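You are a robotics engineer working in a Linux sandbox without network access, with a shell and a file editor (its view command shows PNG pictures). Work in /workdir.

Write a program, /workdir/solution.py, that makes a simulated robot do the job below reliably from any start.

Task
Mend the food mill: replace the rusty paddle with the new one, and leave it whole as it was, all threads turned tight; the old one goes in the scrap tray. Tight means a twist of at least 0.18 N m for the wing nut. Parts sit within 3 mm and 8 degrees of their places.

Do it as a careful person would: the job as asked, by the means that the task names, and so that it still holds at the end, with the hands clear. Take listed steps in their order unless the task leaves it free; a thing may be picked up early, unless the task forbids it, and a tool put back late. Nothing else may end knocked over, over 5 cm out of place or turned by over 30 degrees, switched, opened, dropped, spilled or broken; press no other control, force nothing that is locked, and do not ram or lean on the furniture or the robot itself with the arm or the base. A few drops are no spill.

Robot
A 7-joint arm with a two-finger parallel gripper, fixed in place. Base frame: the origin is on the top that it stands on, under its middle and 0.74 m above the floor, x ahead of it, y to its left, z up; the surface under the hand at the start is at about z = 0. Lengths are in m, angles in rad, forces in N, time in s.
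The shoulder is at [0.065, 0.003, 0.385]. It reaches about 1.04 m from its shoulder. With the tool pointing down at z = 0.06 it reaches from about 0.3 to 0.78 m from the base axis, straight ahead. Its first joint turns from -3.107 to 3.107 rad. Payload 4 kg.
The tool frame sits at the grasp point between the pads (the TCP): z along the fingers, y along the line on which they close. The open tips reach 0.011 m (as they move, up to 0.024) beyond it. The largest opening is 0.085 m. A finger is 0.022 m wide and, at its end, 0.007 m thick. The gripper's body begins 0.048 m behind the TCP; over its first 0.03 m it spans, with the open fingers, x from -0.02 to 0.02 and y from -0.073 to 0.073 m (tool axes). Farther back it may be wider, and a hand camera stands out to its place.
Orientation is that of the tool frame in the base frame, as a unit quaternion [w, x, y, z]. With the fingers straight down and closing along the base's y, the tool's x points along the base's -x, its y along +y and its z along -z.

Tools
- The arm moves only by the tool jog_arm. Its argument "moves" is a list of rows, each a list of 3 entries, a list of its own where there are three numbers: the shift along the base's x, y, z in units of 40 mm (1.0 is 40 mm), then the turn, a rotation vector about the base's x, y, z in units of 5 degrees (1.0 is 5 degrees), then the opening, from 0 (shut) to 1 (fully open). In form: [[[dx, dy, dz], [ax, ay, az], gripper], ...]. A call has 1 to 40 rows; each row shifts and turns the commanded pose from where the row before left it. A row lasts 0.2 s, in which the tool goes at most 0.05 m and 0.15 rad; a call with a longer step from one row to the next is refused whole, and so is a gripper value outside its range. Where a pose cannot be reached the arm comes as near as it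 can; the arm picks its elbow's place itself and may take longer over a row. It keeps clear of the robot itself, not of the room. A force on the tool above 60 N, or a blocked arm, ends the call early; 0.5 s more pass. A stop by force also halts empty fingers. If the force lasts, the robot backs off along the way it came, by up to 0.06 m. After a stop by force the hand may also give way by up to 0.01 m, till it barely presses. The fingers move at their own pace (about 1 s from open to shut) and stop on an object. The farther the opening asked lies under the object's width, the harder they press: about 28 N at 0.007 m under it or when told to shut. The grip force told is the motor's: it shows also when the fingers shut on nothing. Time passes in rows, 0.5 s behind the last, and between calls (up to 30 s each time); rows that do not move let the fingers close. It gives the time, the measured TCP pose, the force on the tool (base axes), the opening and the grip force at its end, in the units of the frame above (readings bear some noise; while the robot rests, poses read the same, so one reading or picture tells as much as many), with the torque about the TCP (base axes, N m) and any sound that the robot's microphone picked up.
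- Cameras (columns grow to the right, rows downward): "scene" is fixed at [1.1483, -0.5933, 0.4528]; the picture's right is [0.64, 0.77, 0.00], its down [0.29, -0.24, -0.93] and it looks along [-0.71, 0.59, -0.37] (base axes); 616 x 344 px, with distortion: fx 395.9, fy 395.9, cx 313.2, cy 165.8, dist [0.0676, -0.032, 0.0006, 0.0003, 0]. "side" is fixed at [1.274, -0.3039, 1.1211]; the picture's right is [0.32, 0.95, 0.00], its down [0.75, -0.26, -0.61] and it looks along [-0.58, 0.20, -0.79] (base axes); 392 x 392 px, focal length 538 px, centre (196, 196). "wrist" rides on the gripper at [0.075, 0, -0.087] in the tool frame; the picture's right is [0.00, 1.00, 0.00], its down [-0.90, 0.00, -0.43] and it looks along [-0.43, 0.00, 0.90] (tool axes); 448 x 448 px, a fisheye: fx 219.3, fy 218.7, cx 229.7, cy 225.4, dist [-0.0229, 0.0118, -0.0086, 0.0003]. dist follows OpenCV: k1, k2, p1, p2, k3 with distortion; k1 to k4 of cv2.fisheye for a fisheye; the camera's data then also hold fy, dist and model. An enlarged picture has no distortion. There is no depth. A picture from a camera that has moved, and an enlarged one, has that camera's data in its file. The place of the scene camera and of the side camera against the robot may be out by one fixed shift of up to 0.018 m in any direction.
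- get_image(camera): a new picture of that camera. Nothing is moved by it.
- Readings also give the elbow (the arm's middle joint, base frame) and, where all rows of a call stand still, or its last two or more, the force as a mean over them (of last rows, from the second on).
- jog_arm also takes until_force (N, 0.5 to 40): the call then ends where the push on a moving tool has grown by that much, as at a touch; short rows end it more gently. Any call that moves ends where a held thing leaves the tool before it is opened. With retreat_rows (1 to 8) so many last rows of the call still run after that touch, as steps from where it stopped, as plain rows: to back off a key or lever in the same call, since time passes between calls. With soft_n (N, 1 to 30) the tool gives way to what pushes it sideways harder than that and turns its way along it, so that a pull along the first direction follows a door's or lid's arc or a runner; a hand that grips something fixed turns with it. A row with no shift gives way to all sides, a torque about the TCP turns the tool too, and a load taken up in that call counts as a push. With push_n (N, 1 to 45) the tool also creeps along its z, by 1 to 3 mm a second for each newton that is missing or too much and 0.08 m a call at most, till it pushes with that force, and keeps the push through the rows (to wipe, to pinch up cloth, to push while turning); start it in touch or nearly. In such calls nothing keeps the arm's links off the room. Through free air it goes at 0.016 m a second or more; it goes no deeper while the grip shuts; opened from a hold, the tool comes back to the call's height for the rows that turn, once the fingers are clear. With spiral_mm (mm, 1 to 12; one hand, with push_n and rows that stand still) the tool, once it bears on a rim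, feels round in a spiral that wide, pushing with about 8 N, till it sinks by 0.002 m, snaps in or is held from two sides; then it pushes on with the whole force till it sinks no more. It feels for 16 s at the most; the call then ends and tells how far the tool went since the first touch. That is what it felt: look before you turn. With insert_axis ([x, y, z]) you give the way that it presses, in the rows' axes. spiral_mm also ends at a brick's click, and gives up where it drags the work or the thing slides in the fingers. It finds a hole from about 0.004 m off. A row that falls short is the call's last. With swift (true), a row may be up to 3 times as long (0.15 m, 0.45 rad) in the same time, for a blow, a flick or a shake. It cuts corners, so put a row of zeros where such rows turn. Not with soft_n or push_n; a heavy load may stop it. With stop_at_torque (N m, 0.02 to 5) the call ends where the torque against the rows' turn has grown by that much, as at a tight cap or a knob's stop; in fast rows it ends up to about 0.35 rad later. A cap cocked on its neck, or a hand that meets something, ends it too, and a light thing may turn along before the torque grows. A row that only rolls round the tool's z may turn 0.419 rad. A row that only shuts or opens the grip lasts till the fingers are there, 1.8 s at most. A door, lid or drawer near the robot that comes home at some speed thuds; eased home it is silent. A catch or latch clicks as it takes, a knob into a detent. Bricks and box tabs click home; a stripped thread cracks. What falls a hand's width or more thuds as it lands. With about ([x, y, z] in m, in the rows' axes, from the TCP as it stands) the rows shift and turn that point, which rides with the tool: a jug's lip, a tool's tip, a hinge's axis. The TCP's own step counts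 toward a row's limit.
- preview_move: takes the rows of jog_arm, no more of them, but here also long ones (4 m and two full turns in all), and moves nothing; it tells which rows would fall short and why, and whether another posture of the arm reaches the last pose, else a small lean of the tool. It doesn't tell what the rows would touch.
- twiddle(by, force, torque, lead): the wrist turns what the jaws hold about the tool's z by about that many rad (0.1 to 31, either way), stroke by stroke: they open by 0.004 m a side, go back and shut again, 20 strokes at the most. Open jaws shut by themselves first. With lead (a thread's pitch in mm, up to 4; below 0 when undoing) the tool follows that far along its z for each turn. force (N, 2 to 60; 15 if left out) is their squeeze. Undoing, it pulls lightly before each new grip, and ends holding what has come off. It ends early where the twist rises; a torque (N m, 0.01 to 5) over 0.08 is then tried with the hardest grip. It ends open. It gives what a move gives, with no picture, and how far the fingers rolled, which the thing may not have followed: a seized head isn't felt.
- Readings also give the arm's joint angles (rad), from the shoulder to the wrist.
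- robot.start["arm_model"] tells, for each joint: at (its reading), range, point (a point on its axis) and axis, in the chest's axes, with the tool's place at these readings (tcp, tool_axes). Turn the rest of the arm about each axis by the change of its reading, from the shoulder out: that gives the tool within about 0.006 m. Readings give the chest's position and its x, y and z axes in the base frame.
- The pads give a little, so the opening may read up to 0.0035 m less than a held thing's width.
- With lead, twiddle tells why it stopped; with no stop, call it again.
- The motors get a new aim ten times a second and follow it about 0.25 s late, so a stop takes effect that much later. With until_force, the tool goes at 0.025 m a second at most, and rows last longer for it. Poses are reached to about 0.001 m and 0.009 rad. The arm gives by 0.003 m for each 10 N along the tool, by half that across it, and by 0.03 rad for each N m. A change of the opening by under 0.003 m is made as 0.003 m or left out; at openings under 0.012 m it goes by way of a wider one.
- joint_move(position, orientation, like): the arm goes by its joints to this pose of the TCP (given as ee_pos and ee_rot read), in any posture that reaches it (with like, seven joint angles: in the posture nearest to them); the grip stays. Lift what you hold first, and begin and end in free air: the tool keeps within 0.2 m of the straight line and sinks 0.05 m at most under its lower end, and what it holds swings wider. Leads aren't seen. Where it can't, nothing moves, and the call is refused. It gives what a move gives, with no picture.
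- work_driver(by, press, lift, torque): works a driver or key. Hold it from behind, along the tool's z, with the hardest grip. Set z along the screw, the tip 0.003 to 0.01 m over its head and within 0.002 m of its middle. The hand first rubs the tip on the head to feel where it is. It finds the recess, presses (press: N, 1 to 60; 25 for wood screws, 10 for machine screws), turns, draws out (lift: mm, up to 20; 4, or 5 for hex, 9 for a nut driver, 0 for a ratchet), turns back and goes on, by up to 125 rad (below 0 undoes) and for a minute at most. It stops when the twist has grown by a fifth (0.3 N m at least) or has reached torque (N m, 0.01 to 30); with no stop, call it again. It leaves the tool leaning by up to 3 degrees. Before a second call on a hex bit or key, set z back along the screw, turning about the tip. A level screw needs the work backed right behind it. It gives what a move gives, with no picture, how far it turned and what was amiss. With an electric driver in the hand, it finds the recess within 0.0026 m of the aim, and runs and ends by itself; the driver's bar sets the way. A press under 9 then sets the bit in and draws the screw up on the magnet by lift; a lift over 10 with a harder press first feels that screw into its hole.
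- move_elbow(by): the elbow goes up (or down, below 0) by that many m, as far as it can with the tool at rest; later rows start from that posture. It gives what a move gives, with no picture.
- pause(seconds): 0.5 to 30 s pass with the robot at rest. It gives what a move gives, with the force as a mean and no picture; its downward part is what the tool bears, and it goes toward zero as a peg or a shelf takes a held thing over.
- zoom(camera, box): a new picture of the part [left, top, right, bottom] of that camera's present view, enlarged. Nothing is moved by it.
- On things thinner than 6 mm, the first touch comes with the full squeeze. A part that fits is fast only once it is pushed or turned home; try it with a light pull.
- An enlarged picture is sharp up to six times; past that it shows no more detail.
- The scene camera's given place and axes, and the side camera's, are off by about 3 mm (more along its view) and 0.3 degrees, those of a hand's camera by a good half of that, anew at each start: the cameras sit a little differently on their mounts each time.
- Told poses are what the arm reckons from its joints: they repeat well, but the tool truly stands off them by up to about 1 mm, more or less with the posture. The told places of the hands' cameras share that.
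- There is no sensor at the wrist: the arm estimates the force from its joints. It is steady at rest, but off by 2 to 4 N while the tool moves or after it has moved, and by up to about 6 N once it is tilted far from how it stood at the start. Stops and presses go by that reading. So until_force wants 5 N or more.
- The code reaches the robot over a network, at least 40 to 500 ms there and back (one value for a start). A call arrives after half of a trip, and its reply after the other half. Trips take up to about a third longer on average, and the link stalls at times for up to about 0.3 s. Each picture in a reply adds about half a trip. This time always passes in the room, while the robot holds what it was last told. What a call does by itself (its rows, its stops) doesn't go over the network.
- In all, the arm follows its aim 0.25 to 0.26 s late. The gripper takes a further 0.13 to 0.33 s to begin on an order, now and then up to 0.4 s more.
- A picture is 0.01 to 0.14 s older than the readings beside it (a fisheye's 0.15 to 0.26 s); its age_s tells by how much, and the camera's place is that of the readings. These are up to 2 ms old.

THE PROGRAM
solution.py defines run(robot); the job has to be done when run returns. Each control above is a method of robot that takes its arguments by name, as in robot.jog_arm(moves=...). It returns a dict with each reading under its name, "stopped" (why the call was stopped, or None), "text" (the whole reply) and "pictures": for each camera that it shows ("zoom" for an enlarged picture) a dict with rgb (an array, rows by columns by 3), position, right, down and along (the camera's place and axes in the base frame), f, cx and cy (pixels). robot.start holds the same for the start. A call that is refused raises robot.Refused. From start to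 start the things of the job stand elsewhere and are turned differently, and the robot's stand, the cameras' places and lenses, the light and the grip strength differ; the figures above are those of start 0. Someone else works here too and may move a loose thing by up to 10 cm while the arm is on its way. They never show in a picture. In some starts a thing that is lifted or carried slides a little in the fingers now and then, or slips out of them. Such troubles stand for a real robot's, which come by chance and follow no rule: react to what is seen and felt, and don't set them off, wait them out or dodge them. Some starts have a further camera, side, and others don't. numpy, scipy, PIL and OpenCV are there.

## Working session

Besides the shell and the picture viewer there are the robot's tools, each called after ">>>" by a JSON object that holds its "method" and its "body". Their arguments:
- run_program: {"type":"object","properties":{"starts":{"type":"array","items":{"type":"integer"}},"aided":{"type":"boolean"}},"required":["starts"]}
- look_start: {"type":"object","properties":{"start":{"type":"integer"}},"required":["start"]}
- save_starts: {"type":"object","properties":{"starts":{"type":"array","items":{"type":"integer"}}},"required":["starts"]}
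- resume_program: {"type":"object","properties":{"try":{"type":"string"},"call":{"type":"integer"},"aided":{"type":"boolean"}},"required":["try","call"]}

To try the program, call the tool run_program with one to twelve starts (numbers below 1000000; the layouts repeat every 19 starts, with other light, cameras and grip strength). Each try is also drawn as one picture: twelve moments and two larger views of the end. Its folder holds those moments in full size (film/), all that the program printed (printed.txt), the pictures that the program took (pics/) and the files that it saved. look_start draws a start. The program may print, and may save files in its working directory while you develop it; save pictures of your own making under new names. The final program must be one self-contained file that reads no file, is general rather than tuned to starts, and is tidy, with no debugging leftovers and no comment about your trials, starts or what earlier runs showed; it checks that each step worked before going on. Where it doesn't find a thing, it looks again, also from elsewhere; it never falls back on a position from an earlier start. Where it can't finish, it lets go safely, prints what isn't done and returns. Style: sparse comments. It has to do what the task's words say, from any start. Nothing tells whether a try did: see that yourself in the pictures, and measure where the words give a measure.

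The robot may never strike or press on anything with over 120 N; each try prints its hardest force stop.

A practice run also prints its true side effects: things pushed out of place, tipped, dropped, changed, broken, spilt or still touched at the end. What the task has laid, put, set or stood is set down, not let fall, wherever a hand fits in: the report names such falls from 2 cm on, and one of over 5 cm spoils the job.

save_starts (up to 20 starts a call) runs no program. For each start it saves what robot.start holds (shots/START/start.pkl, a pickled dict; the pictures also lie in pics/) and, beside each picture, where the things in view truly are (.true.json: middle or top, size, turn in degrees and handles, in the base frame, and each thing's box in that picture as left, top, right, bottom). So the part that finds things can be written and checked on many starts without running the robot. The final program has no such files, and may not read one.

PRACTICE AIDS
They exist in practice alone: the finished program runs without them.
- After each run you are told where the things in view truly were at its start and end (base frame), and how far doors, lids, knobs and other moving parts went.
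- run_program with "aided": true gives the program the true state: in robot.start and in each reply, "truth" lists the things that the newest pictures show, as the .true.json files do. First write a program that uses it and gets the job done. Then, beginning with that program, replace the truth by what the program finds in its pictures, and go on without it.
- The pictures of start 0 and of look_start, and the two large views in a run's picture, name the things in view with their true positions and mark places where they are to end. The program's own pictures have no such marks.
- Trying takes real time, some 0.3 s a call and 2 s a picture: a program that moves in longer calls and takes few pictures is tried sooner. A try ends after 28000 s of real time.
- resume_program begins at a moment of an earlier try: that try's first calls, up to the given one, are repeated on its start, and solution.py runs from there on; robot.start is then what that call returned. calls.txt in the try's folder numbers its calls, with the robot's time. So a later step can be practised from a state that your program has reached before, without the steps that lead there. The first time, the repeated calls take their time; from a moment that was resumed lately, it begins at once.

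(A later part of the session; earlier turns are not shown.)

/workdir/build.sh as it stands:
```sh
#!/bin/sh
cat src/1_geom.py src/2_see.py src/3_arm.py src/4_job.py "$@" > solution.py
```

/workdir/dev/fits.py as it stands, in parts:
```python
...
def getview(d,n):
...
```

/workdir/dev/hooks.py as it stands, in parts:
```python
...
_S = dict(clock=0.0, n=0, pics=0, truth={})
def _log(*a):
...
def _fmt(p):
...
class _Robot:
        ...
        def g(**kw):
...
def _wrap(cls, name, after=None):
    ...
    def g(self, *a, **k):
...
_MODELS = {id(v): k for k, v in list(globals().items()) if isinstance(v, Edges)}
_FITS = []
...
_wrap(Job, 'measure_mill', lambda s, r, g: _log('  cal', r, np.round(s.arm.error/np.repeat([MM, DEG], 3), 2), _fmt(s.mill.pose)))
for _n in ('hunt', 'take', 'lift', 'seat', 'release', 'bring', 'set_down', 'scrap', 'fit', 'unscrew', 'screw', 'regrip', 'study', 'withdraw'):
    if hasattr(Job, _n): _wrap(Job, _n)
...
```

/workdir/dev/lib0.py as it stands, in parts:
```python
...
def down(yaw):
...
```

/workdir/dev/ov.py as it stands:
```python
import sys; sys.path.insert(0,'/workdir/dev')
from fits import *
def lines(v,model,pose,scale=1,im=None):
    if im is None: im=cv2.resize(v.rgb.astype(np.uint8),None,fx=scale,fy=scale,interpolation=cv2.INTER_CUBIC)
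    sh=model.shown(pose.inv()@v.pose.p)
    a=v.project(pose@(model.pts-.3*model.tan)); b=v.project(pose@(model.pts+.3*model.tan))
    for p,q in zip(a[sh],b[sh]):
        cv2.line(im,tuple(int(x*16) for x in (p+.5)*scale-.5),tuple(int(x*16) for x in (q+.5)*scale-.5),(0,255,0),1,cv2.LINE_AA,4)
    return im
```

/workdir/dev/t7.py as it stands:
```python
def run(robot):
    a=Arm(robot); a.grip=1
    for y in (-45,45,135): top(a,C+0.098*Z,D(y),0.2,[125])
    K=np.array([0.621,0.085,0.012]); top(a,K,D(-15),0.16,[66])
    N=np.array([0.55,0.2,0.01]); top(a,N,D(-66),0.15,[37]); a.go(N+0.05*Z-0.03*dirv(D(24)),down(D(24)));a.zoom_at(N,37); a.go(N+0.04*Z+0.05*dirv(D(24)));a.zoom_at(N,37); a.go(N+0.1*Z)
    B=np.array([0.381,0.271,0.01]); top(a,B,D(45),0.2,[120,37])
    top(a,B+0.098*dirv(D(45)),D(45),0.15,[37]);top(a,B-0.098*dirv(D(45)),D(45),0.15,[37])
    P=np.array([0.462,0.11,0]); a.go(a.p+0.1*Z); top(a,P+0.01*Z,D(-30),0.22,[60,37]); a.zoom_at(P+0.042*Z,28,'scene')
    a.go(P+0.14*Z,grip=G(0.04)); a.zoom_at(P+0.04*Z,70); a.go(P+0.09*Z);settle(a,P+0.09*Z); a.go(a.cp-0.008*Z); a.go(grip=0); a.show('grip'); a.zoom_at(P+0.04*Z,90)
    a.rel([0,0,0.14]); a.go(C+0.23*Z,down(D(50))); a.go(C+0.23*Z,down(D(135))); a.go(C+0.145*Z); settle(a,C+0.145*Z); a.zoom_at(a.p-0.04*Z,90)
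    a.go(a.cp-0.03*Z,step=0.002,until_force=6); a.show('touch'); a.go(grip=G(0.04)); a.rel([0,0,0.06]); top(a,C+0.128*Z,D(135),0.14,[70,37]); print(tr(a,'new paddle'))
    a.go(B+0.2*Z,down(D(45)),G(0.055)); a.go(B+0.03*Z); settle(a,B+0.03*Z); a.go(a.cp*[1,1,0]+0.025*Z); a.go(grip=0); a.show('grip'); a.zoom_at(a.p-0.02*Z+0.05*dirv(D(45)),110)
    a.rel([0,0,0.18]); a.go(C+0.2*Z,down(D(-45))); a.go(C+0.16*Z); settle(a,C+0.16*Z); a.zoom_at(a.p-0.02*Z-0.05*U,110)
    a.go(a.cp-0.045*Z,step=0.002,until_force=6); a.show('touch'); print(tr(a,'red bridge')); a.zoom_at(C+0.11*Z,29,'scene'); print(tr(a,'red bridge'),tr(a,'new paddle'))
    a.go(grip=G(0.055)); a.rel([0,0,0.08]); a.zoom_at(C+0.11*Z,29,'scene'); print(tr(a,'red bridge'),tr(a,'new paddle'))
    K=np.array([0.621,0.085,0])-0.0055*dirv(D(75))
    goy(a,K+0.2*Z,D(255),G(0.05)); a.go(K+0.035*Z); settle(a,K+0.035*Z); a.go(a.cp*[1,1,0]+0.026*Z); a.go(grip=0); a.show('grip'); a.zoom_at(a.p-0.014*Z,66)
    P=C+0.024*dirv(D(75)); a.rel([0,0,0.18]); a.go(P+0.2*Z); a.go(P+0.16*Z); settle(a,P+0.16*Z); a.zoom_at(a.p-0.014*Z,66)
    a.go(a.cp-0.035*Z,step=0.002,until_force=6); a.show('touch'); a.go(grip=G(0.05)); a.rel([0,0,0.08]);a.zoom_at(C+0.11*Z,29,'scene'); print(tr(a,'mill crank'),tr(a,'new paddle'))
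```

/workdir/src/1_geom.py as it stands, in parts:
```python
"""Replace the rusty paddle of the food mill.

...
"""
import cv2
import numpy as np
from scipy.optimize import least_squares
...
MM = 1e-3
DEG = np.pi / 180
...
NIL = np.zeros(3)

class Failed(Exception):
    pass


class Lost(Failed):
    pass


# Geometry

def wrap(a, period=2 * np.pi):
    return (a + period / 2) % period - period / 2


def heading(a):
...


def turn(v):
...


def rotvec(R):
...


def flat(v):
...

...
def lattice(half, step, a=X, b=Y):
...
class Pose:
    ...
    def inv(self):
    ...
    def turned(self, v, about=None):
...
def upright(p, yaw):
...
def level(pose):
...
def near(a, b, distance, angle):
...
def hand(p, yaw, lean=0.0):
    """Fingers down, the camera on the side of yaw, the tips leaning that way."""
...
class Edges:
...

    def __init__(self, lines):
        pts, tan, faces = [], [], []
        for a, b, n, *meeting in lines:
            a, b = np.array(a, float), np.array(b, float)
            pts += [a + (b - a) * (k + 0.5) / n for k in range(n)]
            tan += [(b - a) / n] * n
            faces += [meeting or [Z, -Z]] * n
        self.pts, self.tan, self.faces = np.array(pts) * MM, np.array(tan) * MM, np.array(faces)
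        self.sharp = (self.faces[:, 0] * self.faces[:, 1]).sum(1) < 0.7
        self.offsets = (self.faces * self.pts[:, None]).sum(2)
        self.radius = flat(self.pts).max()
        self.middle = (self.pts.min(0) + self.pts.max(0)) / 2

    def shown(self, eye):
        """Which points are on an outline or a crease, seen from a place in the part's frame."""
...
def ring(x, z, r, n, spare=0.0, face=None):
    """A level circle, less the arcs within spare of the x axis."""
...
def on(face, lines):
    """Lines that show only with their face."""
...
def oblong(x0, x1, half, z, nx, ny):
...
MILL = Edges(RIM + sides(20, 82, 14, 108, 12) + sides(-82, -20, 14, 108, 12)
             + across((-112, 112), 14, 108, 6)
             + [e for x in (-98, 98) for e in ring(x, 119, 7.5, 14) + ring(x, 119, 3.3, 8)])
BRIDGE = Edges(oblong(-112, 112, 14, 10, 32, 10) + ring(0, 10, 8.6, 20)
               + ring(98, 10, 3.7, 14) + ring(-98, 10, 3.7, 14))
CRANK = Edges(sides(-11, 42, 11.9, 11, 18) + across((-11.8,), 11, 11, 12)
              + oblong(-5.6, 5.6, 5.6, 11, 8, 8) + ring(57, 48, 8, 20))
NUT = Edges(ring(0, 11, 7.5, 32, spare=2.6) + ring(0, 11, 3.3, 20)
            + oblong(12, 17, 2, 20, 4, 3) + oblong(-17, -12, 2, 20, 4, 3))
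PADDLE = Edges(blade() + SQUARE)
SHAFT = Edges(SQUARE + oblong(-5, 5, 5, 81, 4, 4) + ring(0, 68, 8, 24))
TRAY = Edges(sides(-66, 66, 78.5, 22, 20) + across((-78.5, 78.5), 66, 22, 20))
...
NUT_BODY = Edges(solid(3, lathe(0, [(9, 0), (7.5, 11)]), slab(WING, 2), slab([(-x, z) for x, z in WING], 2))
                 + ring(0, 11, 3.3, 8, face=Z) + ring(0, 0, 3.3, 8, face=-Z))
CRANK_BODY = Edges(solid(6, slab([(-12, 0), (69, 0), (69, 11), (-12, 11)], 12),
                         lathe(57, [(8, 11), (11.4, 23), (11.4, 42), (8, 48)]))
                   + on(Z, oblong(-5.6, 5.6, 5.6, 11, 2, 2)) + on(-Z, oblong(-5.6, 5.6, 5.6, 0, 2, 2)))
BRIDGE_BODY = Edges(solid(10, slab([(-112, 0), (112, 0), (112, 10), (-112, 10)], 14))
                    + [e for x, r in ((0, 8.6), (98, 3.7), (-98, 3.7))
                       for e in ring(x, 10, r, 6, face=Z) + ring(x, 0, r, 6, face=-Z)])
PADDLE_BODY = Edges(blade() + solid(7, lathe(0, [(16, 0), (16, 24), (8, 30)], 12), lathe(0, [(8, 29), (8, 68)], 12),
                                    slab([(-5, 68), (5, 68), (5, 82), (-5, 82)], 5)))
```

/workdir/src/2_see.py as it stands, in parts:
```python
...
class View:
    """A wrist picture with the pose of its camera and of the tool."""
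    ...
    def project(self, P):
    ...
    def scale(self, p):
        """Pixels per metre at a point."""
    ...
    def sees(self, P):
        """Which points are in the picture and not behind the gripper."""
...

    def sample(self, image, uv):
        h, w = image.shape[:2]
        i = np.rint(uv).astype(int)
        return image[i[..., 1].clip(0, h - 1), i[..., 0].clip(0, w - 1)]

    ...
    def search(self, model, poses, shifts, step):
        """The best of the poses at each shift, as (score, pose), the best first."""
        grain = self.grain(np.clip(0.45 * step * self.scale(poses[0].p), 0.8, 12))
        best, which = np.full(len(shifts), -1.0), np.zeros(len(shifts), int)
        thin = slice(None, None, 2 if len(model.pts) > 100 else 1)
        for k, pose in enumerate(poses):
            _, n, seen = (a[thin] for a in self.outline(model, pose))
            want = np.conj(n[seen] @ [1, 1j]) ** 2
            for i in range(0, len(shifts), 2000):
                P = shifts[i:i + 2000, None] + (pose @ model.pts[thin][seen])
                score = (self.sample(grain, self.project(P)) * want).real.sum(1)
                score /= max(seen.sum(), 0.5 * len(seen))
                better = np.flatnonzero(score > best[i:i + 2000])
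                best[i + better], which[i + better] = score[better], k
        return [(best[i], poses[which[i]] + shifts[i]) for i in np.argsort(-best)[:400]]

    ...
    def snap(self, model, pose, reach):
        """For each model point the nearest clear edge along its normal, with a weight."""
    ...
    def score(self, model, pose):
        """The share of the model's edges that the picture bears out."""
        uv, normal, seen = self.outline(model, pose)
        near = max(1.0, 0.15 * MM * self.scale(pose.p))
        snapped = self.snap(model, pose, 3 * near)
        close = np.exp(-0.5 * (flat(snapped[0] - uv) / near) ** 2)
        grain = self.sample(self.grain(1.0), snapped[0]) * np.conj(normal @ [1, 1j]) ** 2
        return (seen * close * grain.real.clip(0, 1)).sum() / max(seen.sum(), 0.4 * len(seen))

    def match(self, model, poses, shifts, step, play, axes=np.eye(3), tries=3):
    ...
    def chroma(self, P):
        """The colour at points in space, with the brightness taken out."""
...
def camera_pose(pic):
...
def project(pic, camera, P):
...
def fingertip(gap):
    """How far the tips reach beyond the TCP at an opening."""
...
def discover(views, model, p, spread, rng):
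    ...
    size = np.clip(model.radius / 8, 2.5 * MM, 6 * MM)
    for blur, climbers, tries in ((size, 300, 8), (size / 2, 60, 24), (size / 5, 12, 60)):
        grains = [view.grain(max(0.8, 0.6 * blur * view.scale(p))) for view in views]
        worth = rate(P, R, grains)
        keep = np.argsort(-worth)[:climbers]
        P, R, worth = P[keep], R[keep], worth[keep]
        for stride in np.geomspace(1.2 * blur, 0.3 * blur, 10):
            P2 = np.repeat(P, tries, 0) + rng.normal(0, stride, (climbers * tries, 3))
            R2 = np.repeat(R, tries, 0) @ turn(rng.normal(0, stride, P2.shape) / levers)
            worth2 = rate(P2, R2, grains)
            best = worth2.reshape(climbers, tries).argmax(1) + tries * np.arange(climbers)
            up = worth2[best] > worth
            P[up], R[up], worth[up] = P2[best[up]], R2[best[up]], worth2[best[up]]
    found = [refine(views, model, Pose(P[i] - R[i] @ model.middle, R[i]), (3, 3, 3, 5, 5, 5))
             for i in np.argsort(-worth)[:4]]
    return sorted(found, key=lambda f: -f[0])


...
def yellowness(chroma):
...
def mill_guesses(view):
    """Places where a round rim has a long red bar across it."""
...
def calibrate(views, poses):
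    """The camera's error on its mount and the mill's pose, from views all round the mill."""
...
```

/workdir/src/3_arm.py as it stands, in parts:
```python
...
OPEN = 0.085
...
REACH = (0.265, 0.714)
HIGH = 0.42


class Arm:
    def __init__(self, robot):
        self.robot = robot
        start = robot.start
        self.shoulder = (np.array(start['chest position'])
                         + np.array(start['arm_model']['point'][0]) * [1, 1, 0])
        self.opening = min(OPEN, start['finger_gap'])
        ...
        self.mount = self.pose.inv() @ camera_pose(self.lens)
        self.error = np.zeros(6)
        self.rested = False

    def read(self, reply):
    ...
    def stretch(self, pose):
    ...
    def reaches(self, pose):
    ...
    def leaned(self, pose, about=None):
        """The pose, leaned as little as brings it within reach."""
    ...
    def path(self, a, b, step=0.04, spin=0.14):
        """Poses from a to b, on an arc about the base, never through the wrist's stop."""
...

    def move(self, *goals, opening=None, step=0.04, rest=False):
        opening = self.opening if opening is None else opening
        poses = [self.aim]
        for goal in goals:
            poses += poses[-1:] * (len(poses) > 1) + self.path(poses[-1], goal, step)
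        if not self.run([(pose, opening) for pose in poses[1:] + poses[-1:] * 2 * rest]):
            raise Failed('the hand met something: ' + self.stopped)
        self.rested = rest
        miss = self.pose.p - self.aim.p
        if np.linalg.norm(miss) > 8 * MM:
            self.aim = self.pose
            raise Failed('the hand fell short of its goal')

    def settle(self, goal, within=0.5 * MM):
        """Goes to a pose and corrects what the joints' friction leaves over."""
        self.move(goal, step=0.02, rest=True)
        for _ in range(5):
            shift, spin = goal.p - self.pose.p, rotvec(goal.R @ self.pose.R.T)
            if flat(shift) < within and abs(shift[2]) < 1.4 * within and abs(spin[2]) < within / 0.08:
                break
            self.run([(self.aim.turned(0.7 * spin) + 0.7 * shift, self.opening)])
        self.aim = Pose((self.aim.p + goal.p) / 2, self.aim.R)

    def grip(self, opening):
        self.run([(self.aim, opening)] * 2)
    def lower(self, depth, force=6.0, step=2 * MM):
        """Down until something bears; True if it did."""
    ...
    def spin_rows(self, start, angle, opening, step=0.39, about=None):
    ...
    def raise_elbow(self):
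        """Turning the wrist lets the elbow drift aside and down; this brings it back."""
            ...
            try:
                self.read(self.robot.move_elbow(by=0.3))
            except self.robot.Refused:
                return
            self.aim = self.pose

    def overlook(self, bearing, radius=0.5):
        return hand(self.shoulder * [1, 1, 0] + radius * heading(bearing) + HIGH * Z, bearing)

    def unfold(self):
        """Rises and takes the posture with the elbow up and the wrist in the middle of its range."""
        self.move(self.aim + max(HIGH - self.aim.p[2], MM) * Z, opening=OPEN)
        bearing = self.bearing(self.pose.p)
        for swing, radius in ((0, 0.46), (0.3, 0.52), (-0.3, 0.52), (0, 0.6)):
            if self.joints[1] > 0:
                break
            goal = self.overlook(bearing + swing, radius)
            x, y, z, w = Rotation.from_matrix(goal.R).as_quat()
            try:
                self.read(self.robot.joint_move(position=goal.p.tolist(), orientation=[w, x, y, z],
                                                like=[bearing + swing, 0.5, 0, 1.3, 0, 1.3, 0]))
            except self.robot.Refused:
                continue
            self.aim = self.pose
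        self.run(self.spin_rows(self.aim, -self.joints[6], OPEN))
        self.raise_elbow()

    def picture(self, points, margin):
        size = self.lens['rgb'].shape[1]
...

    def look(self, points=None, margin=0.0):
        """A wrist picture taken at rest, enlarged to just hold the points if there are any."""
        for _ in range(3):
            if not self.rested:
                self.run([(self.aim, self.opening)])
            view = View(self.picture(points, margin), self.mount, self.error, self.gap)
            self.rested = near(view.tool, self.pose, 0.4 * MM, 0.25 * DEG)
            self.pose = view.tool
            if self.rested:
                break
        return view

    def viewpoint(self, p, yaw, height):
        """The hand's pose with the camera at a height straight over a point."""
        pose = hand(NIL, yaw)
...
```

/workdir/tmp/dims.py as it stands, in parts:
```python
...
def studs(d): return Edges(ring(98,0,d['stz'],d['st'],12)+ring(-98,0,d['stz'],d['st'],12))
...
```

View /workdir/tmp/a.png

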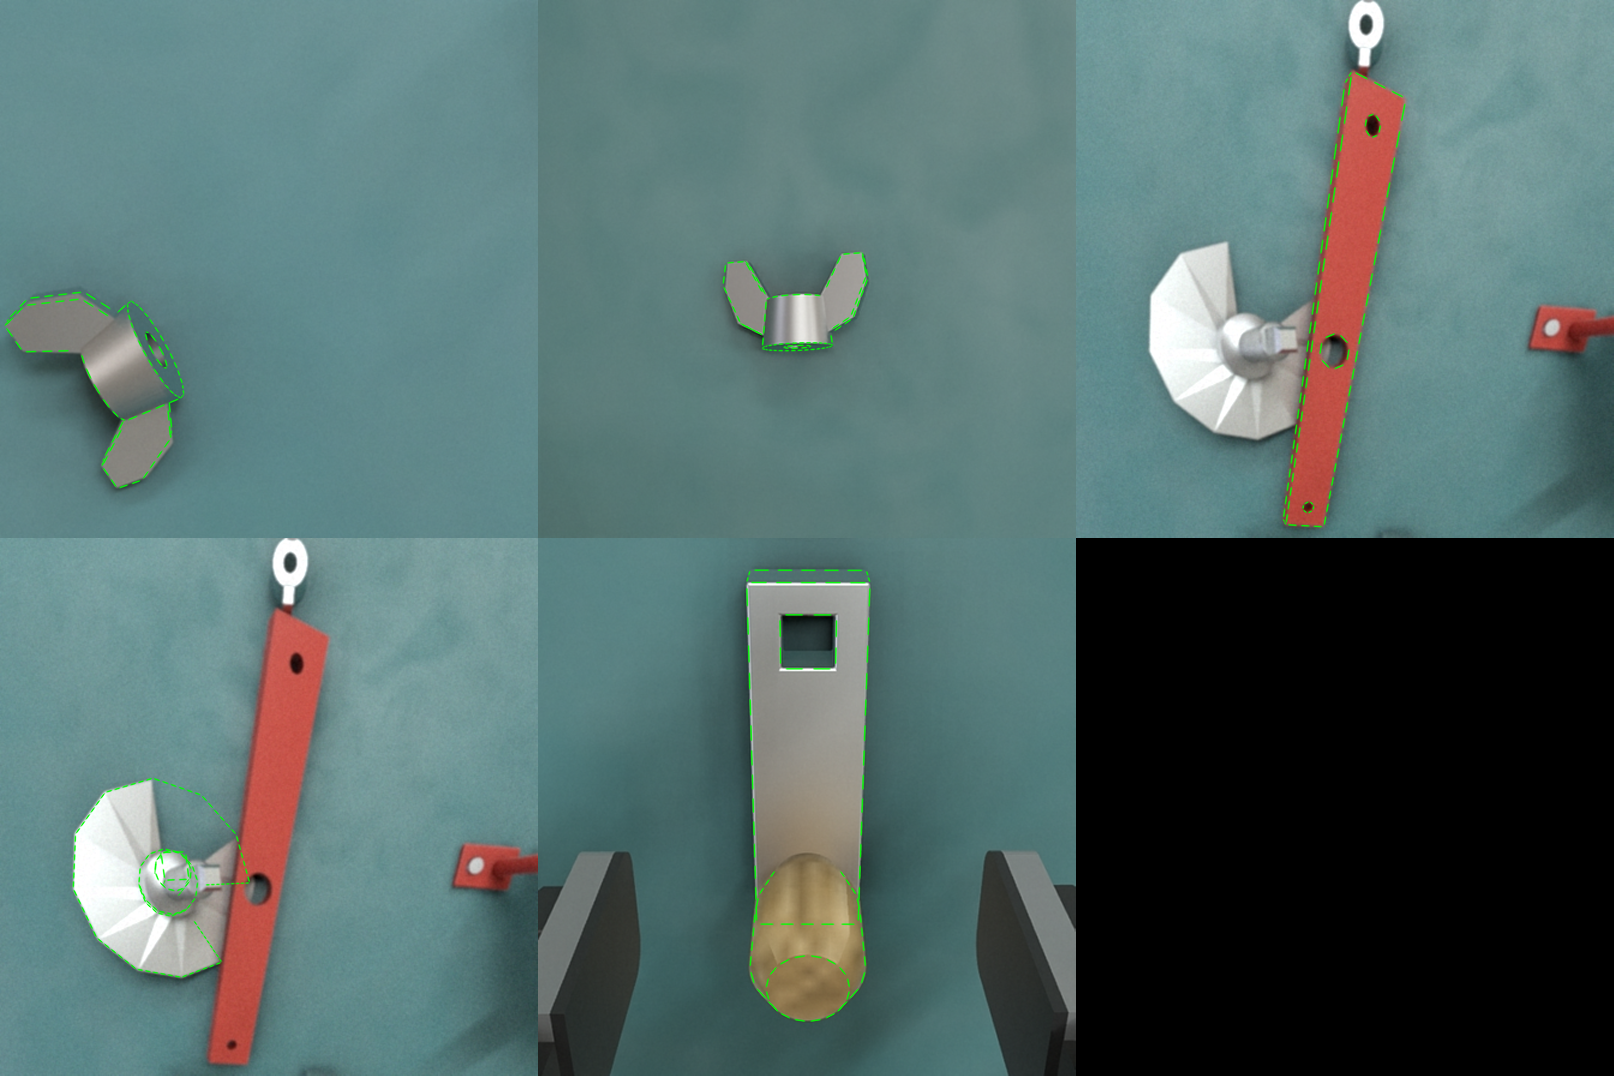

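```bash
cd /workdir && python - <<'E'
s=open('src/1_geom.py').read()
s=s.replace('''import cv2
''','''from contextlib import suppress

import cv2
''',1)
s=s.replace('''class Lost(Failed):
    pass
''','''class Lost(Failed):
    """The part is no longer in the fingers."""


class Short(Failed):
    """The arm can't take the pose."""
''')
s=s.replace('''class Failed(Exception):
    pass
''','''class Failed(Exception):
    """A step can't be done."""
''')
s=s.replace('''    def __init__(self, lines):
        pts, tan, faces = [], [], []
''','''    def __init__(self, lines, true_to=0.15):
        pts, tan, faces = [], [], []
''')
s=s.replace('''        self.radius = flat(self.pts).max()
''','''        self.radius, self.true_to = flat(self.pts).max(), true_to * MM
''')
s=s.replace("ring(0, 0, 3.3, 8, face=-Z))","ring(0, 0, 3.3, 8, face=-Z), 0.35)")
s=s.replace("on(-Z, oblong(-5.6, 5.6, 5.6, 0, 2, 2)))","on(-Z, oblong(-5.6, 5.6, 5.6, 0, 2, 2)), 0.5)")
s=s.replace("ring(x, 0, r, 6, face=-Z)])","ring(x, 0, r, 6, face=-Z)], 0.5)")
s=s.replace("(-5, 82)], 5)))","(-5, 82)], 5)), 0.5)")
open('src/1_geom.py','w').write(s)

s=open('src/2_see.py').read()
s=s.replace('''        near = max(1.0, 0.15 * MM * self.scale(pose.p))
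        snapped = self.snap(model, pose, 3 * near)
        close = np.exp(-0.5 * (flat(snapped[0] - uv) / near) ** 2)
        grain = self.sample(self.grain(1.0), snapped[0]) * np.conj(normal @ [1, 1j]) ** 2
        return (seen * close * grain.real.clip(0, 1)).sum() / max(seen.sum(), 0.4 * len(seen))
''','''        slack = max(1.0, model.true_to * self.scale(pose.p))
        snapped = self.snap(model, pose, 3 * slack)
        close = np.exp(-0.5 * (flat(snapped[0] - uv) / slack) ** 2)
        grain = self.sample(self.grain(1.0), snapped[0]) * np.conj(normal @ [1, 1j]) ** 2
        least = 0.4 * model.shown(pose.inv() @ self.pose.p).sum()
        return (seen * close * grain.real.clip(0, 1)).sum() / max(seen.sum(), least)
''')
s=s.replace("score /= max(seen.sum(), 0.5 * len(seen))","score /= max(seen.sum(), 0.4 * len(seen))")
s=s.replace('''            R2 = np.repeat(R, tries, 0) @ turn(rng.normal(0, stride, P2.shape) / levers)
''','''            spins = rng.normal(0, stride, P2.shape) / levers
            spins[::4] = rng.integers(12, size=(len(P2) // 4, 1)) * 30 * DEG * Z
            R2 = np.repeat(R, tries, 0) @ turn(spins)
''')
s=s.replace('''    def sample(self''','''    def behind(self, P, points):
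        """Which of P are hidden by a thing with these points."""
        mask = np.zeros(self.rgb.shape[:2], np.uint8)
        cv2.fillConvexPoly(mask, cv2.convexHull(self.project(points).astype(np.int32)), 1)
        return self.sample(cv2.dilate(mask, np.ones((15, 15))), self.project(P)) > 0

    def sample(self''')
open('src/2_see.py','w').write(s)

s=open('src/3_arm.py').read()
s=s.replace('''        self.error = np.zeros(6)
        self.rested = False
''','''        self.mounts = [self.mount]
        self.error = np.zeros(6)
''')
a=s.index('    def move(self'); b=s.index('    def settle(')
s=s[:a]+'''    def move(self, *goals, opening=None, step=0.04, rest=False):
        opening = self.opening if opening is None else opening
        poses = [self.aim]
        for goal in goals:
            poses += poses[-1:] * (len(poses) > 1) + self.path(poses[-1], goal, step)
        poses = poses[1:] + poses[-1:] * 2 * rest
        for _ in range(4):
            if self.run([(pose, opening) for pose in poses]):
                break
            if "robot's body" not in self.stopped:
                raise Failed('the hand met something: ' + self.stopped)
            k = np.argmin([np.linalg.norm(pose @ (0.1 * X) - self.pose @ (0.1 * X)) for pose in poses])
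            poses = self.path(self.aim, poses[k], 0.01, 0.05) + poses[k:]
        self.rested = rest
        if not near(self.pose, goals[-1], 8 * MM, 5 * DEG):
            self.aim = self.pose
            raise Short('the hand fell short of its goal')

    def reach_for(self, *goals, opening=None):
        """Comes as near as it can, which does for a look."""
        with suppress(Short):
            self.move(*goals, opening=opening, rest=True)

'''+s[b:]
a=s.index('    def unfold(self'); b=s.index('    def picture(')
s=s[:a]+'''    def unfold(self):
        """Takes the posture with the elbow up and the wrist in the middle of its range."""
        if self.aim.p[2] < TALL + 0.01:
            self.reach_for(self.aim + (TALL + 0.02 - self.aim.p[2]) * Z)
        bearing = self.bearing(self.pose.p)
        for swing, radius in ((0, 0.46), (0.3, 0.52), (-0.3, 0.52), (0, 0.6)):
            if self.joints[1] > 0:
                break
            goal = self.overlook(bearing + swing, radius)
            x, y, z, w = Rotation.from_matrix(goal.R).as_quat()
            with suppress(self.robot.Refused):
                self.read(self.robot.joint_move(position=goal.p.tolist(), orientation=[w, x, y, z],
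                                                like=[bearing + swing, 0.5, 0, 1.3, 0, 1.3, 0]))
                self.aim = self.pose
        self.run(self.spin_rows(self.aim, -self.joints[6], OPEN))
        self.raise_elbow()

'''+s[b:]
s=s.replace('''            try:
                self.read(self.robot.move_elbow(by=0.3))
            except self.robot.Refused:
                return
            self.aim = self.pose
''','''            with suppress(self.robot.Refused):
                self.read(self.robot.move_elbow(by=0.3))
                self.aim = self.pose
''')
a=s.index('        for _ in range(3):\n            if not self.rested'); b=s.index('    def viewpoint(')
s=s[:a]+'''        if not self.rested:
            self.run([(self.aim, self.opening)])
        pic = self.picture(points, margin)
        self.mounts.append(self.pose.inv() @ camera_pose(pic))
        self.mount = Pose(np.median([m.p for m in self.mounts], 0),
                          turn(np.median([rotvec(m.R) for m in self.mounts], 0)))
        view = View(pic, self.mount, self.error, self.gap)
        self.pose, self.rested = view.tool, True
        return view

'''+s[b:]
s=s.replace("HIGH = 0.42\n","TALL = 0.29\nHIGH = 0.42\n")
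open('src/3_arm.py','w').write(s)
E
cat > src/4_job.py <<'E'


# The table and the things on it

CELL = 4 * MM


class Table:
    """A map of where the top is bare and where something tall may stand."""

    def __init__(self, middle, views):
        self.middle = middle
        self.size = len(steps(0.68, CELL))
        self.cells = (middle + lattice(0.68, CELL)).reshape(self.size, self.size, 3)
        around = self.cells[abs(flat(self.cells - middle) - 0.19) < 0.06][::23]
        c = np.concatenate([view.chroma(around[view.sees(around)]) for view in views])
        alike = np.linalg.norm(c[:, None] - c, axis=2) < 0.06
        self.colour = c[alike[alike.sum(1).argmax()]].mean(0)
        self.free = self.tall = None

    def bare(self, view, P):
        c = view.chroma(P)
        share = c @ self.colour / (self.colour @ self.colour)
        off = np.linalg.norm(c - share[..., None] * self.colour, axis=-1)
        return view.sees(P) & (share > 0.45) & (off < 0.6 * np.linalg.norm(self.colour))

    def covered(self, views, height=0.0):
        return ~np.any([self.bare(view, self.cells + height * Z) for view in views], 0)

    def under(self, posts, margin=0.0):
        return np.any([flat(self.cells - post[:3]) < post[3] + margin for post in posts], 0)

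    def blobs(self, mask):
        """The connected patches of a mask, each as a mask."""
        n, labels = cv2.connectedComponents(mask.astype(np.uint8))
        return [labels == k for k in range(1, n)]

    def distances(self, mask):
        return cv2.distanceTransform((~mask).astype(np.uint8), cv2.DIST_L2, 5) * CELL

    def chart(self, views, posts):
        """What covers the top widely and is none of the posts counts as tall."""
        covered = self.covered(views)
        disc = cv2.getStructuringElement(cv2.MORPH_ELLIPSE, (9, 9))
        rest = cv2.morphologyEx((covered & ~self.under(posts)).astype(np.uint8), cv2.MORPH_OPEN, disc)
        tall = np.any([b for b in self.blobs(rest) if b.sum() * CELL ** 2 > 0.016], 0)
        self.free, self.tall = self.distances(covered), self.distances(tall)

    def at(self, distances, P):
        i = (np.rint((np.asarray(P) - self.middle) / CELL).astype(int) + self.size // 2)
        i = i.clip(0, self.size - 1)
        return distances[i[..., 0], i[..., 1]]


class Thing:
    """Posts are upright cylinders that hold the thing: x, the top's z and the radius, in mm."""

    def __init__(self, name, model, period, posts):
        self.name, self.model, self.period = name, model, period * DEG
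        self.own_posts = np.array([[x, 0, z, r] for x, z, r in posts]) * MM
        self.pose = None

    @property
    def askew(self):
        return self.pose.tilt > 8 * DEG

    def posts(self, pose=None):
        return np.c_[(pose or self.pose) @ self.own_posts[:, :3], self.own_posts[:, 3]]


class Part(Thing):
    """Grasps are (cost, TCP, yaw) on the standing part; a fallen one is held by its waist, across its spine."""

    def __init__(self, name, model, period, posts, body, width, grasps, waist, spine=Z):
        super().__init__(name, model, period, posts)
        self.body, self.width, self.waist, self.spine = body, width * MM, np.array(waist) * MM, spine
        self.grasps = [(cost + 2 * abs(lean), hand(MM * np.array(p), yaw * DEG, lean))
                       for cost, p, yaw in grasps for lean in steps(30, 3) * DEG]

    def posts(self, pose=None):
        pose = pose or self.pose
        if pose.tilt < 8 * DEG:
            return super().posts(pose)
        return np.insert(pose @ self.body.pts[::3], 3, 5 * MM, axis=1)

    def stance(self):
        return self.pose if self.askew else level(self.pose)

    def girth(self):
        """How wide the part is where the fingers take it."""
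        if not self.askew:
            return self.width
        beside = (self.body.pts - self.waist)[abs((self.body.pts - self.waist) @ self.spine) < 12 * MM]
        closing = np.cross(Z, self.pose.R @ self.spine)
        return np.ptp(beside @ self.pose.R.T @ closing) / np.linalg.norm(closing)

    def fallen_grasps(self):
        p, spine = self.pose @ self.waist, self.pose.R @ self.spine
        grasps = []
        for lean in steps(45, 5) * DEG:
            depth = min(9 * MM, (p[2] - 11 * MM * abs(np.sin(lean))) / np.cos(lean))
            for end, off in np.ndindex(2, 3):
                pose = hand(p, np.arctan2(spine[1], spine[0]) + np.pi * end + 10 * DEG * (off - 1), lean)
                pose += (depth - fingertip(self.girth())) * pose.R[:, 2]
                if depth > 5 * MM or (lean == 0 and depth > 2 * MM):
                    grasps.append((abs(lean) + abs(off - 1), self.pose.inv() @ pose))
        return grasps


def paddle(name):
    grasps = [(cost, (0, 0, z), yaw) for cost, z in ((0, 72), (0.2, 81)) for yaw in range(0, 360, 15)]
    return Part(name, PADDLE, 360, [(0, 22, 51), (0, 84, 9)], PADDLE_BODY, 16, grasps, (0, 0, 55))


def wing_nut(name):
    grasps = [(0, (0, 0, 25.5), yaw) for yaw in (0, 180)]
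    return Part(name, NUT, 180, [(0, 20, 18)], NUT_BODY, 17, grasps, (0, 0, 15))


def crank():
    grasps = [(0, (24, 0, 26), 180), (0.5, (24, 0, 26), 0)]
    posts = [(0, 11, 15), (28, 11, 15), (57, 48, 13)]
    return Part('crank', CRANK, 360, posts, CRANK_BODY, 24, grasps, (57, 0, 33))


def bridge():
    grasps = [(0, (0, 0, 25.5), yaw) for yaw in (0, 180)]
    posts = [(x, 10, 17) for x in range(-98, 99, 28)]
    return Part('bridge', BRIDGE, 180, posts, BRIDGE_BODY, 28, grasps, (0, 0, 5), X)


def hand_balls(pose, opening):
    """Middles and radii of spheres that hold the fingertips, the gripper, the camera and the wrist."""
    half = opening / MM / 2
    balls = [(0, side * y, z, r) for y, z, r in ((half + 4, 10, 12), (half + 18, -20, 16), (52, -66, 22))
             for side in (-1, 1)]
    balls = np.array(balls + [(0, 0, -105, 42), (75, 0, -95, 28), (0, 0, -190, 50), (0, 0, -310, 70)]) * MM
    return pose @ balls[:, :3], balls[:, 3]


def aside(P, posts):
    """How far points are beside each post."""
    return flat(np.asarray(P)[..., None, :3] - posts[:, :3]) - posts[:, 3]


def rusty(view, pose):
    blade = np.array([r * heading(a * DEG) + (3.5 + a * 0.062) * Z for r in (28, 42) for a in range(15, 300, 15)])
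    return np.median(view.chroma(pose @ (blade * MM)) @ [1, 0, -1]) > 0.3


ATTITUDES = [hand(NIL, 0, lean * DEG) @ Pose(NIL, turn(side * DEG * X))
             for lean in range(-30, 67, 6) for side in steps(36, 6) if np.hypot(lean, 1.5 * side) < 67]


def righting(hold):
    """The attitude of the hand that best stands a held part up, as (cost, pose)."""
    return min((((a @ hold).tilt + 0.3 * (np.pi - a.tilt), a) for a in ATTITUDES), key=lambda c: c[0])


# The job

PIN, RIM_TOP, BRIDGE_TOP, SHOULDER, THREAD_TOP, TRAY_FLOOR = 0.044, 0.098, 0.108, 0.112, 0.114, 0.004
STUD = 0.098
PITCH = MM
TIGHT = 0.55
HOVER = 0.06
SEEN = 0.44


class Job:
    def __init__(self, robot):
        self.arm = Arm(robot)
        self.rng = np.random.default_rng(0)
        self.mill = Thing('mill', MILL, 180, [(0, 100, 88), (98, 128, 17), (-98, 128, 17), (0, 30, 135)])
        self.tray = Thing('scrap tray', TRAY, 90, [(0, 22, 112)])
        self.shaft = Thing('shaft', SHAFT, 90, [(0, 84, 9)])
        self.crank, self.bridge = crank(), bridge()
        self.nuts = [wing_nut('first wing nut'), wing_nut('second wing nut')]
        self.old, self.new = paddle('rusty paddle'), paddle('new paddle')
        self.things = [self.mill, self.tray, self.crank, self.bridge, self.old, self.new] + self.nuts
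        self.table = None
        self.held = self.hold = None
        self.studs, self.home = [], {}

    # Getting about

    def posts(self, *but):
        return np.concatenate([t.posts() for t in self.things if t.pose is not None and t not in but])

    def room(self, P, posts):
        """How much bare table there is round points."""
        return np.minimum(aside(P, posts).min(-1), self.table.at(self.table.free, P))

    def crowding(self, pose, opening, posts):
        """How much the hand at a pose lacks of 2 cm of room."""
        P, r = hand_balls(pose, opening)
        gaps = np.hypot(aside(P, posts).clip(0), (P[:, None, 2] - posts[:, 2]).clip(0)).min(1)
        tall = np.hypot(self.table.at(self.table.tall, P), (P[:, 2] - TALL).clip(0))
        return (0.02 + r - gaps).clip(0).sum() + (0.02 + r - tall).clip(0).sum()

    def load(self, pose, opening):
        """Spheres that hold the hand and what it carries."""
        P, r = hand_balls(pose, opening)
        if self.held:
            P = np.r_[P, pose @ self.hold @ self.held.body.pts]
        return P, np.pad(r, (0, len(P) - len(r)))

    def detour(self, a, b):
        """A pose between two, by way of which the held part keeps over bare table as far as may be."""
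        arm, table, posts = self.arm, self.table, self.posts(self.held)
        way = arm.path(a, b)
        middle = way[(len(way) - 1) // 2]
        vias = middle.p + lattice(0.24, 0.03)
        vias = np.r_[[middle.p], vias[abs(flat(vias - arm.shoulder) - 0.48) < 0.16]]
        cost = 0
        for end in (a.p, b.p):
            leg = end + np.linspace(0, 1, 14)[:, None, None] * (vias - end)
            risk = (1 - self.room(leg, posts) / (self.held.body.radius + 0.04)).clip(0, 2)
            risk += 20 * (0.13 - table.at(table.tall, leg)).clip(0)
            cost += flat(vias - end) * (1 + 5 * risk.mean(0))
        via = vias[cost.argmin()]
        return Pose(via, middle.R).turned((arm.bearing(via) - arm.bearing(middle.p)) * Z)

    def travel(self, goal, opening=None):
        """Up, across and down, high enough for what stands on the way."""
        arm, table = self.arm, self.table
        stops = [arm.aim, goal]
        if self.held and flat(goal.p - arm.aim.p) > 0.1:
            stops.insert(1, self.detour(arm.aim, goal))
        way = [self.load(pose, OPEN) for a, b in zip(stops, stops[1:]) for pose in arm.path(a, b)]
        floor = self.posts(self.held)[:, 2].max()
        if min((table.at(table.tall, P) - r)[P[:, 2] - r < TALL].min(initial=1) for P, r in way) < 0.01:
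            floor = TALL
        raised = []
        for pose in stops:
            P, r = self.load(pose, arm.opening)
            raised.append(arm.leaned(pose + max(floor + 0.012 - (P[:, 2] - r).min(), 0) * Z))
        if flat(goal.p - arm.aim.p) < 0.01 and near(Pose(NIL, goal.R), Pose(NIL, arm.aim.R), 1, 12 * DEG):
            raised = []
        arm.move(*raised, goal, opening=opening, rest=True)
        arm.raise_elbow()

    def rise(self, by, step=0.02):
        self.arm.move(self.arm.aim + by * Z, step=step, rest=True)

    # Looking

    def overview(self, p):
        """Wide pictures from high up, on both sides of a point and over it."""
        arm, views = self.arm, []
        bearings = arm.bearing(p) + np.array([-0.45, 0, 0.45])
        arm.reach_for(arm.leaned(arm.aim + (HIGH - arm.aim.p[2]) * Z))
        for bearing in bearings[::1 if arm.bearing(arm.aim.p) < bearings[1] else -1]:
            arm.reach_for(arm.overlook(bearing))
            views.append(arm.look())
        return views

    def peer(self, p, height, yaw=None):
        """Puts the camera over a point, higher if the hand has no room there."""
        arm = self.arm
        yaw = arm.bearing(p) if yaw is None else arm.bearing(p) + wrap(yaw - arm.bearing(p), np.pi)
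        for more in np.arange(0, 0.22, 0.02):
            goal = arm.viewpoint(p, yaw, height + more)
            if self.crowding(goal, OPEN, self.posts()) < 0.01:
                break
        with suppress(Short):
            self.travel(goal, OPEN if self.held is None else None)

    def find_mill(self):
        arm = self.arm
        ahead = arm.bearing(arm.pose.p)
        for swing in (0, -0.6, 0.6, -1.2, 1.2, -1.8, 1.8):
            arm.reach_for(arm.overlook(np.clip(ahead + swing, -2.3, 2.0)))
            if any(self.measure_mill(guess) for _, guess in mill_guesses(arm.look())):
                return
        raise Failed('the mill is nowhere to be seen')

    def measure_mill(self, mill):
        """Views from all round give the mill's pose and how the camera sits on the hand."""
        arm, views, poses = self.arm, [], []
        shifts = (lattice(0.016, 2 * MM) + steps(6 * MM, 3 * MM)[:, None, None] * Z).reshape(-1, 3)
        for roll, height in ((0, 0.32), (-120, 0.22), (0, 0.21), (120, 0.22)):
            arm.reach_for(arm.leaned(hand(mill.p + height * Z, arm.bearing(mill.p) + roll * DEG)))
            view = arm.look(mill @ MILL.pts, 0.01)
            score, pose = view.match(MILL, [mill.turned(a * DEG * Z) for a in steps(6, 2)], shifts,
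                                     2 * MM, (5, 5, 5, 0.2, 0.2, 3))
            if score < SEEN:
                arm.reach_for(arm.leaned(arm.aim + (HIGH - height) * Z))
                return False
            mill = upright(pose.p * [1, 1, 0], pose.yaw)
            views.append(view)
            poses.append(pose)
        arm.error, self.mill.pose = calibrate(views, poses)
        return True

    def match(self, view, thing, pose, spread, swing=np.pi, sunk=0.0):
        """Fits a standing thing that is up to spread aside, swing turned and sunk higher or lower."""
        step = np.clip(max(spread / 10, thing.model.radius / 60), MM, 4 * MM)
        angles = steps(min(swing, thing.period / 2), step / thing.model.radius)
        shifts = (lattice(spread, step) + steps(sunk, step)[:, None, None] * Z).reshape(-1, 3)
        side, tilt = max(spread / MM, 0.3), 4 if pose.p[2] > 0.03 else 0.3
        return view.match(thing.model, [pose.turned(a * Z) for a in angles], shifts, step,
                          (side, side, max(sunk / MM, 0.3), tilt, tilt, 10))

    def sight(self, thing, spread=5 * MM, swing=np.pi, sunk=0.0):
        """Looks from where the hand is and takes the thing's pose if it shows."""
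        model = thing.body if thing.askew else thing.model
        view = self.arm.look(thing.pose @ model.pts, spread + sunk + 4 * MM)
        if thing.askew:
            score, pose = view.match(model, [thing.pose], lattice(spread, MM), MM, (3, 3, 0.2, 0.3, 0.3, 3))
        else:
            score, pose = self.match(view, thing, thing.pose, spread, swing, sunk)
        if score > (0.6 * SEEN if thing.askew else SEEN):
            thing.pose = pose
            return True
        return False

    def study(self, thing, height, yaw):
        """Measures a thing of the mill from straight above."""
        for side in (0, 90, 45, 135):
            self.peer(thing.pose.p, height, yaw + side * DEG)
            if self.sight(thing, 3 * MM):
                return
        raise Failed(f'the {thing.name} is not where it should be')

    def find_tray(self, views):
        cells = self.table.cells + 0.01 * Z
        yellow = np.any([v.sees(cells) & (yellowness(v.chroma(cells)) > 0.35) for v in views], 0)
        for blob in sorted(self.table.blobs(yellow), key=lambda b: -b.sum())[:2]:
            guess = Pose(self.table.cells[blob].mean(0))
            score, pose = max((self.match(v, self.tray, guess, 0.04) for v in views if v.sees(guess.p)),
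                              key=lambda f: f[0], default=(0, None))
            if score > SEEN and blob.sum() * CELL ** 2 > 0.006:
                self.tray.pose = pose
                return True
        return False

    def examine(self, part, p):
        """Two views from either side of a point tell whether the part lies there, and which way up."""
        arm, views = self.arm, []
        for side in (-0.05, 0.05):
            self.peer(p + side * heading(arm.bearing(p) + np.pi / 2), 0.26)
            views.append(arm.look([p + 0.02 * Z], part.body.radius + 0.045))
        score, pose = discover(views, part.body, p, 0.04, self.rng)[0]
        if score < 0.8 * SEEN or (part.body is PADDLE_BODY and rusty(views[1], pose) != (part is self.old)):
            return False
        if part is self.bridge and pose.tilt > np.pi / 2:
            pose = pose @ Pose(2 * part.waist, turn(np.pi * X))
        part.pose = pose
        if not part.askew and pose.p[2] < 2 * MM:
            part.pose = upright(pose.p * [1, 1, 0], pose.yaw)
        return self.sight(part)

    def strays(self, part, views):
        """Where something of about the part's size lies on the table unexplained."""
        table = self.table
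        cells = table.cells + 8 * MM * Z
        odd = table.covered(views, 8 * MM) & np.any([view.sees(cells) for view in views], 0)
        odd &= ~table.under(self.posts(part), 6 * MM) & (table.tall > 0.015)
        odd &= abs(flat(cells - self.arm.shoulder) - 0.58) < 0.34
        size = np.ptp(part.body.pts, axis=0)[:2].prod() / CELL ** 2
        return [(abs(np.log(blob.sum() / size / 0.6)), table.cells[blob].mean(0))
                for blob in table.blobs(odd) if 0.12 < blob.sum() / size < 5]

    def hunt(self, part, p, views=None):
        """Looks closely at whatever lies about unexplained, what is likeliest and nearest to p first."""
        p, tried = p * [1, 1, 0], []
        for swing in (None, 0, 0.25, -0.25):
            if swing is not None:
                views = self.overview(turn(swing * Z) @ p)
                self.find_tray(views)
            elif views is None:
                self.peer(p, 0.3)
                views = [self.arm.look()]
            spots = self.strays(part, views) + [(2.0, p)] * (part.pose is not None)
            tried = tried if swing == 0 else []
            for _, spot in sorted(spots, key=lambda s: 0.05 * s[0] + flat(s[1] - p))[:5]:
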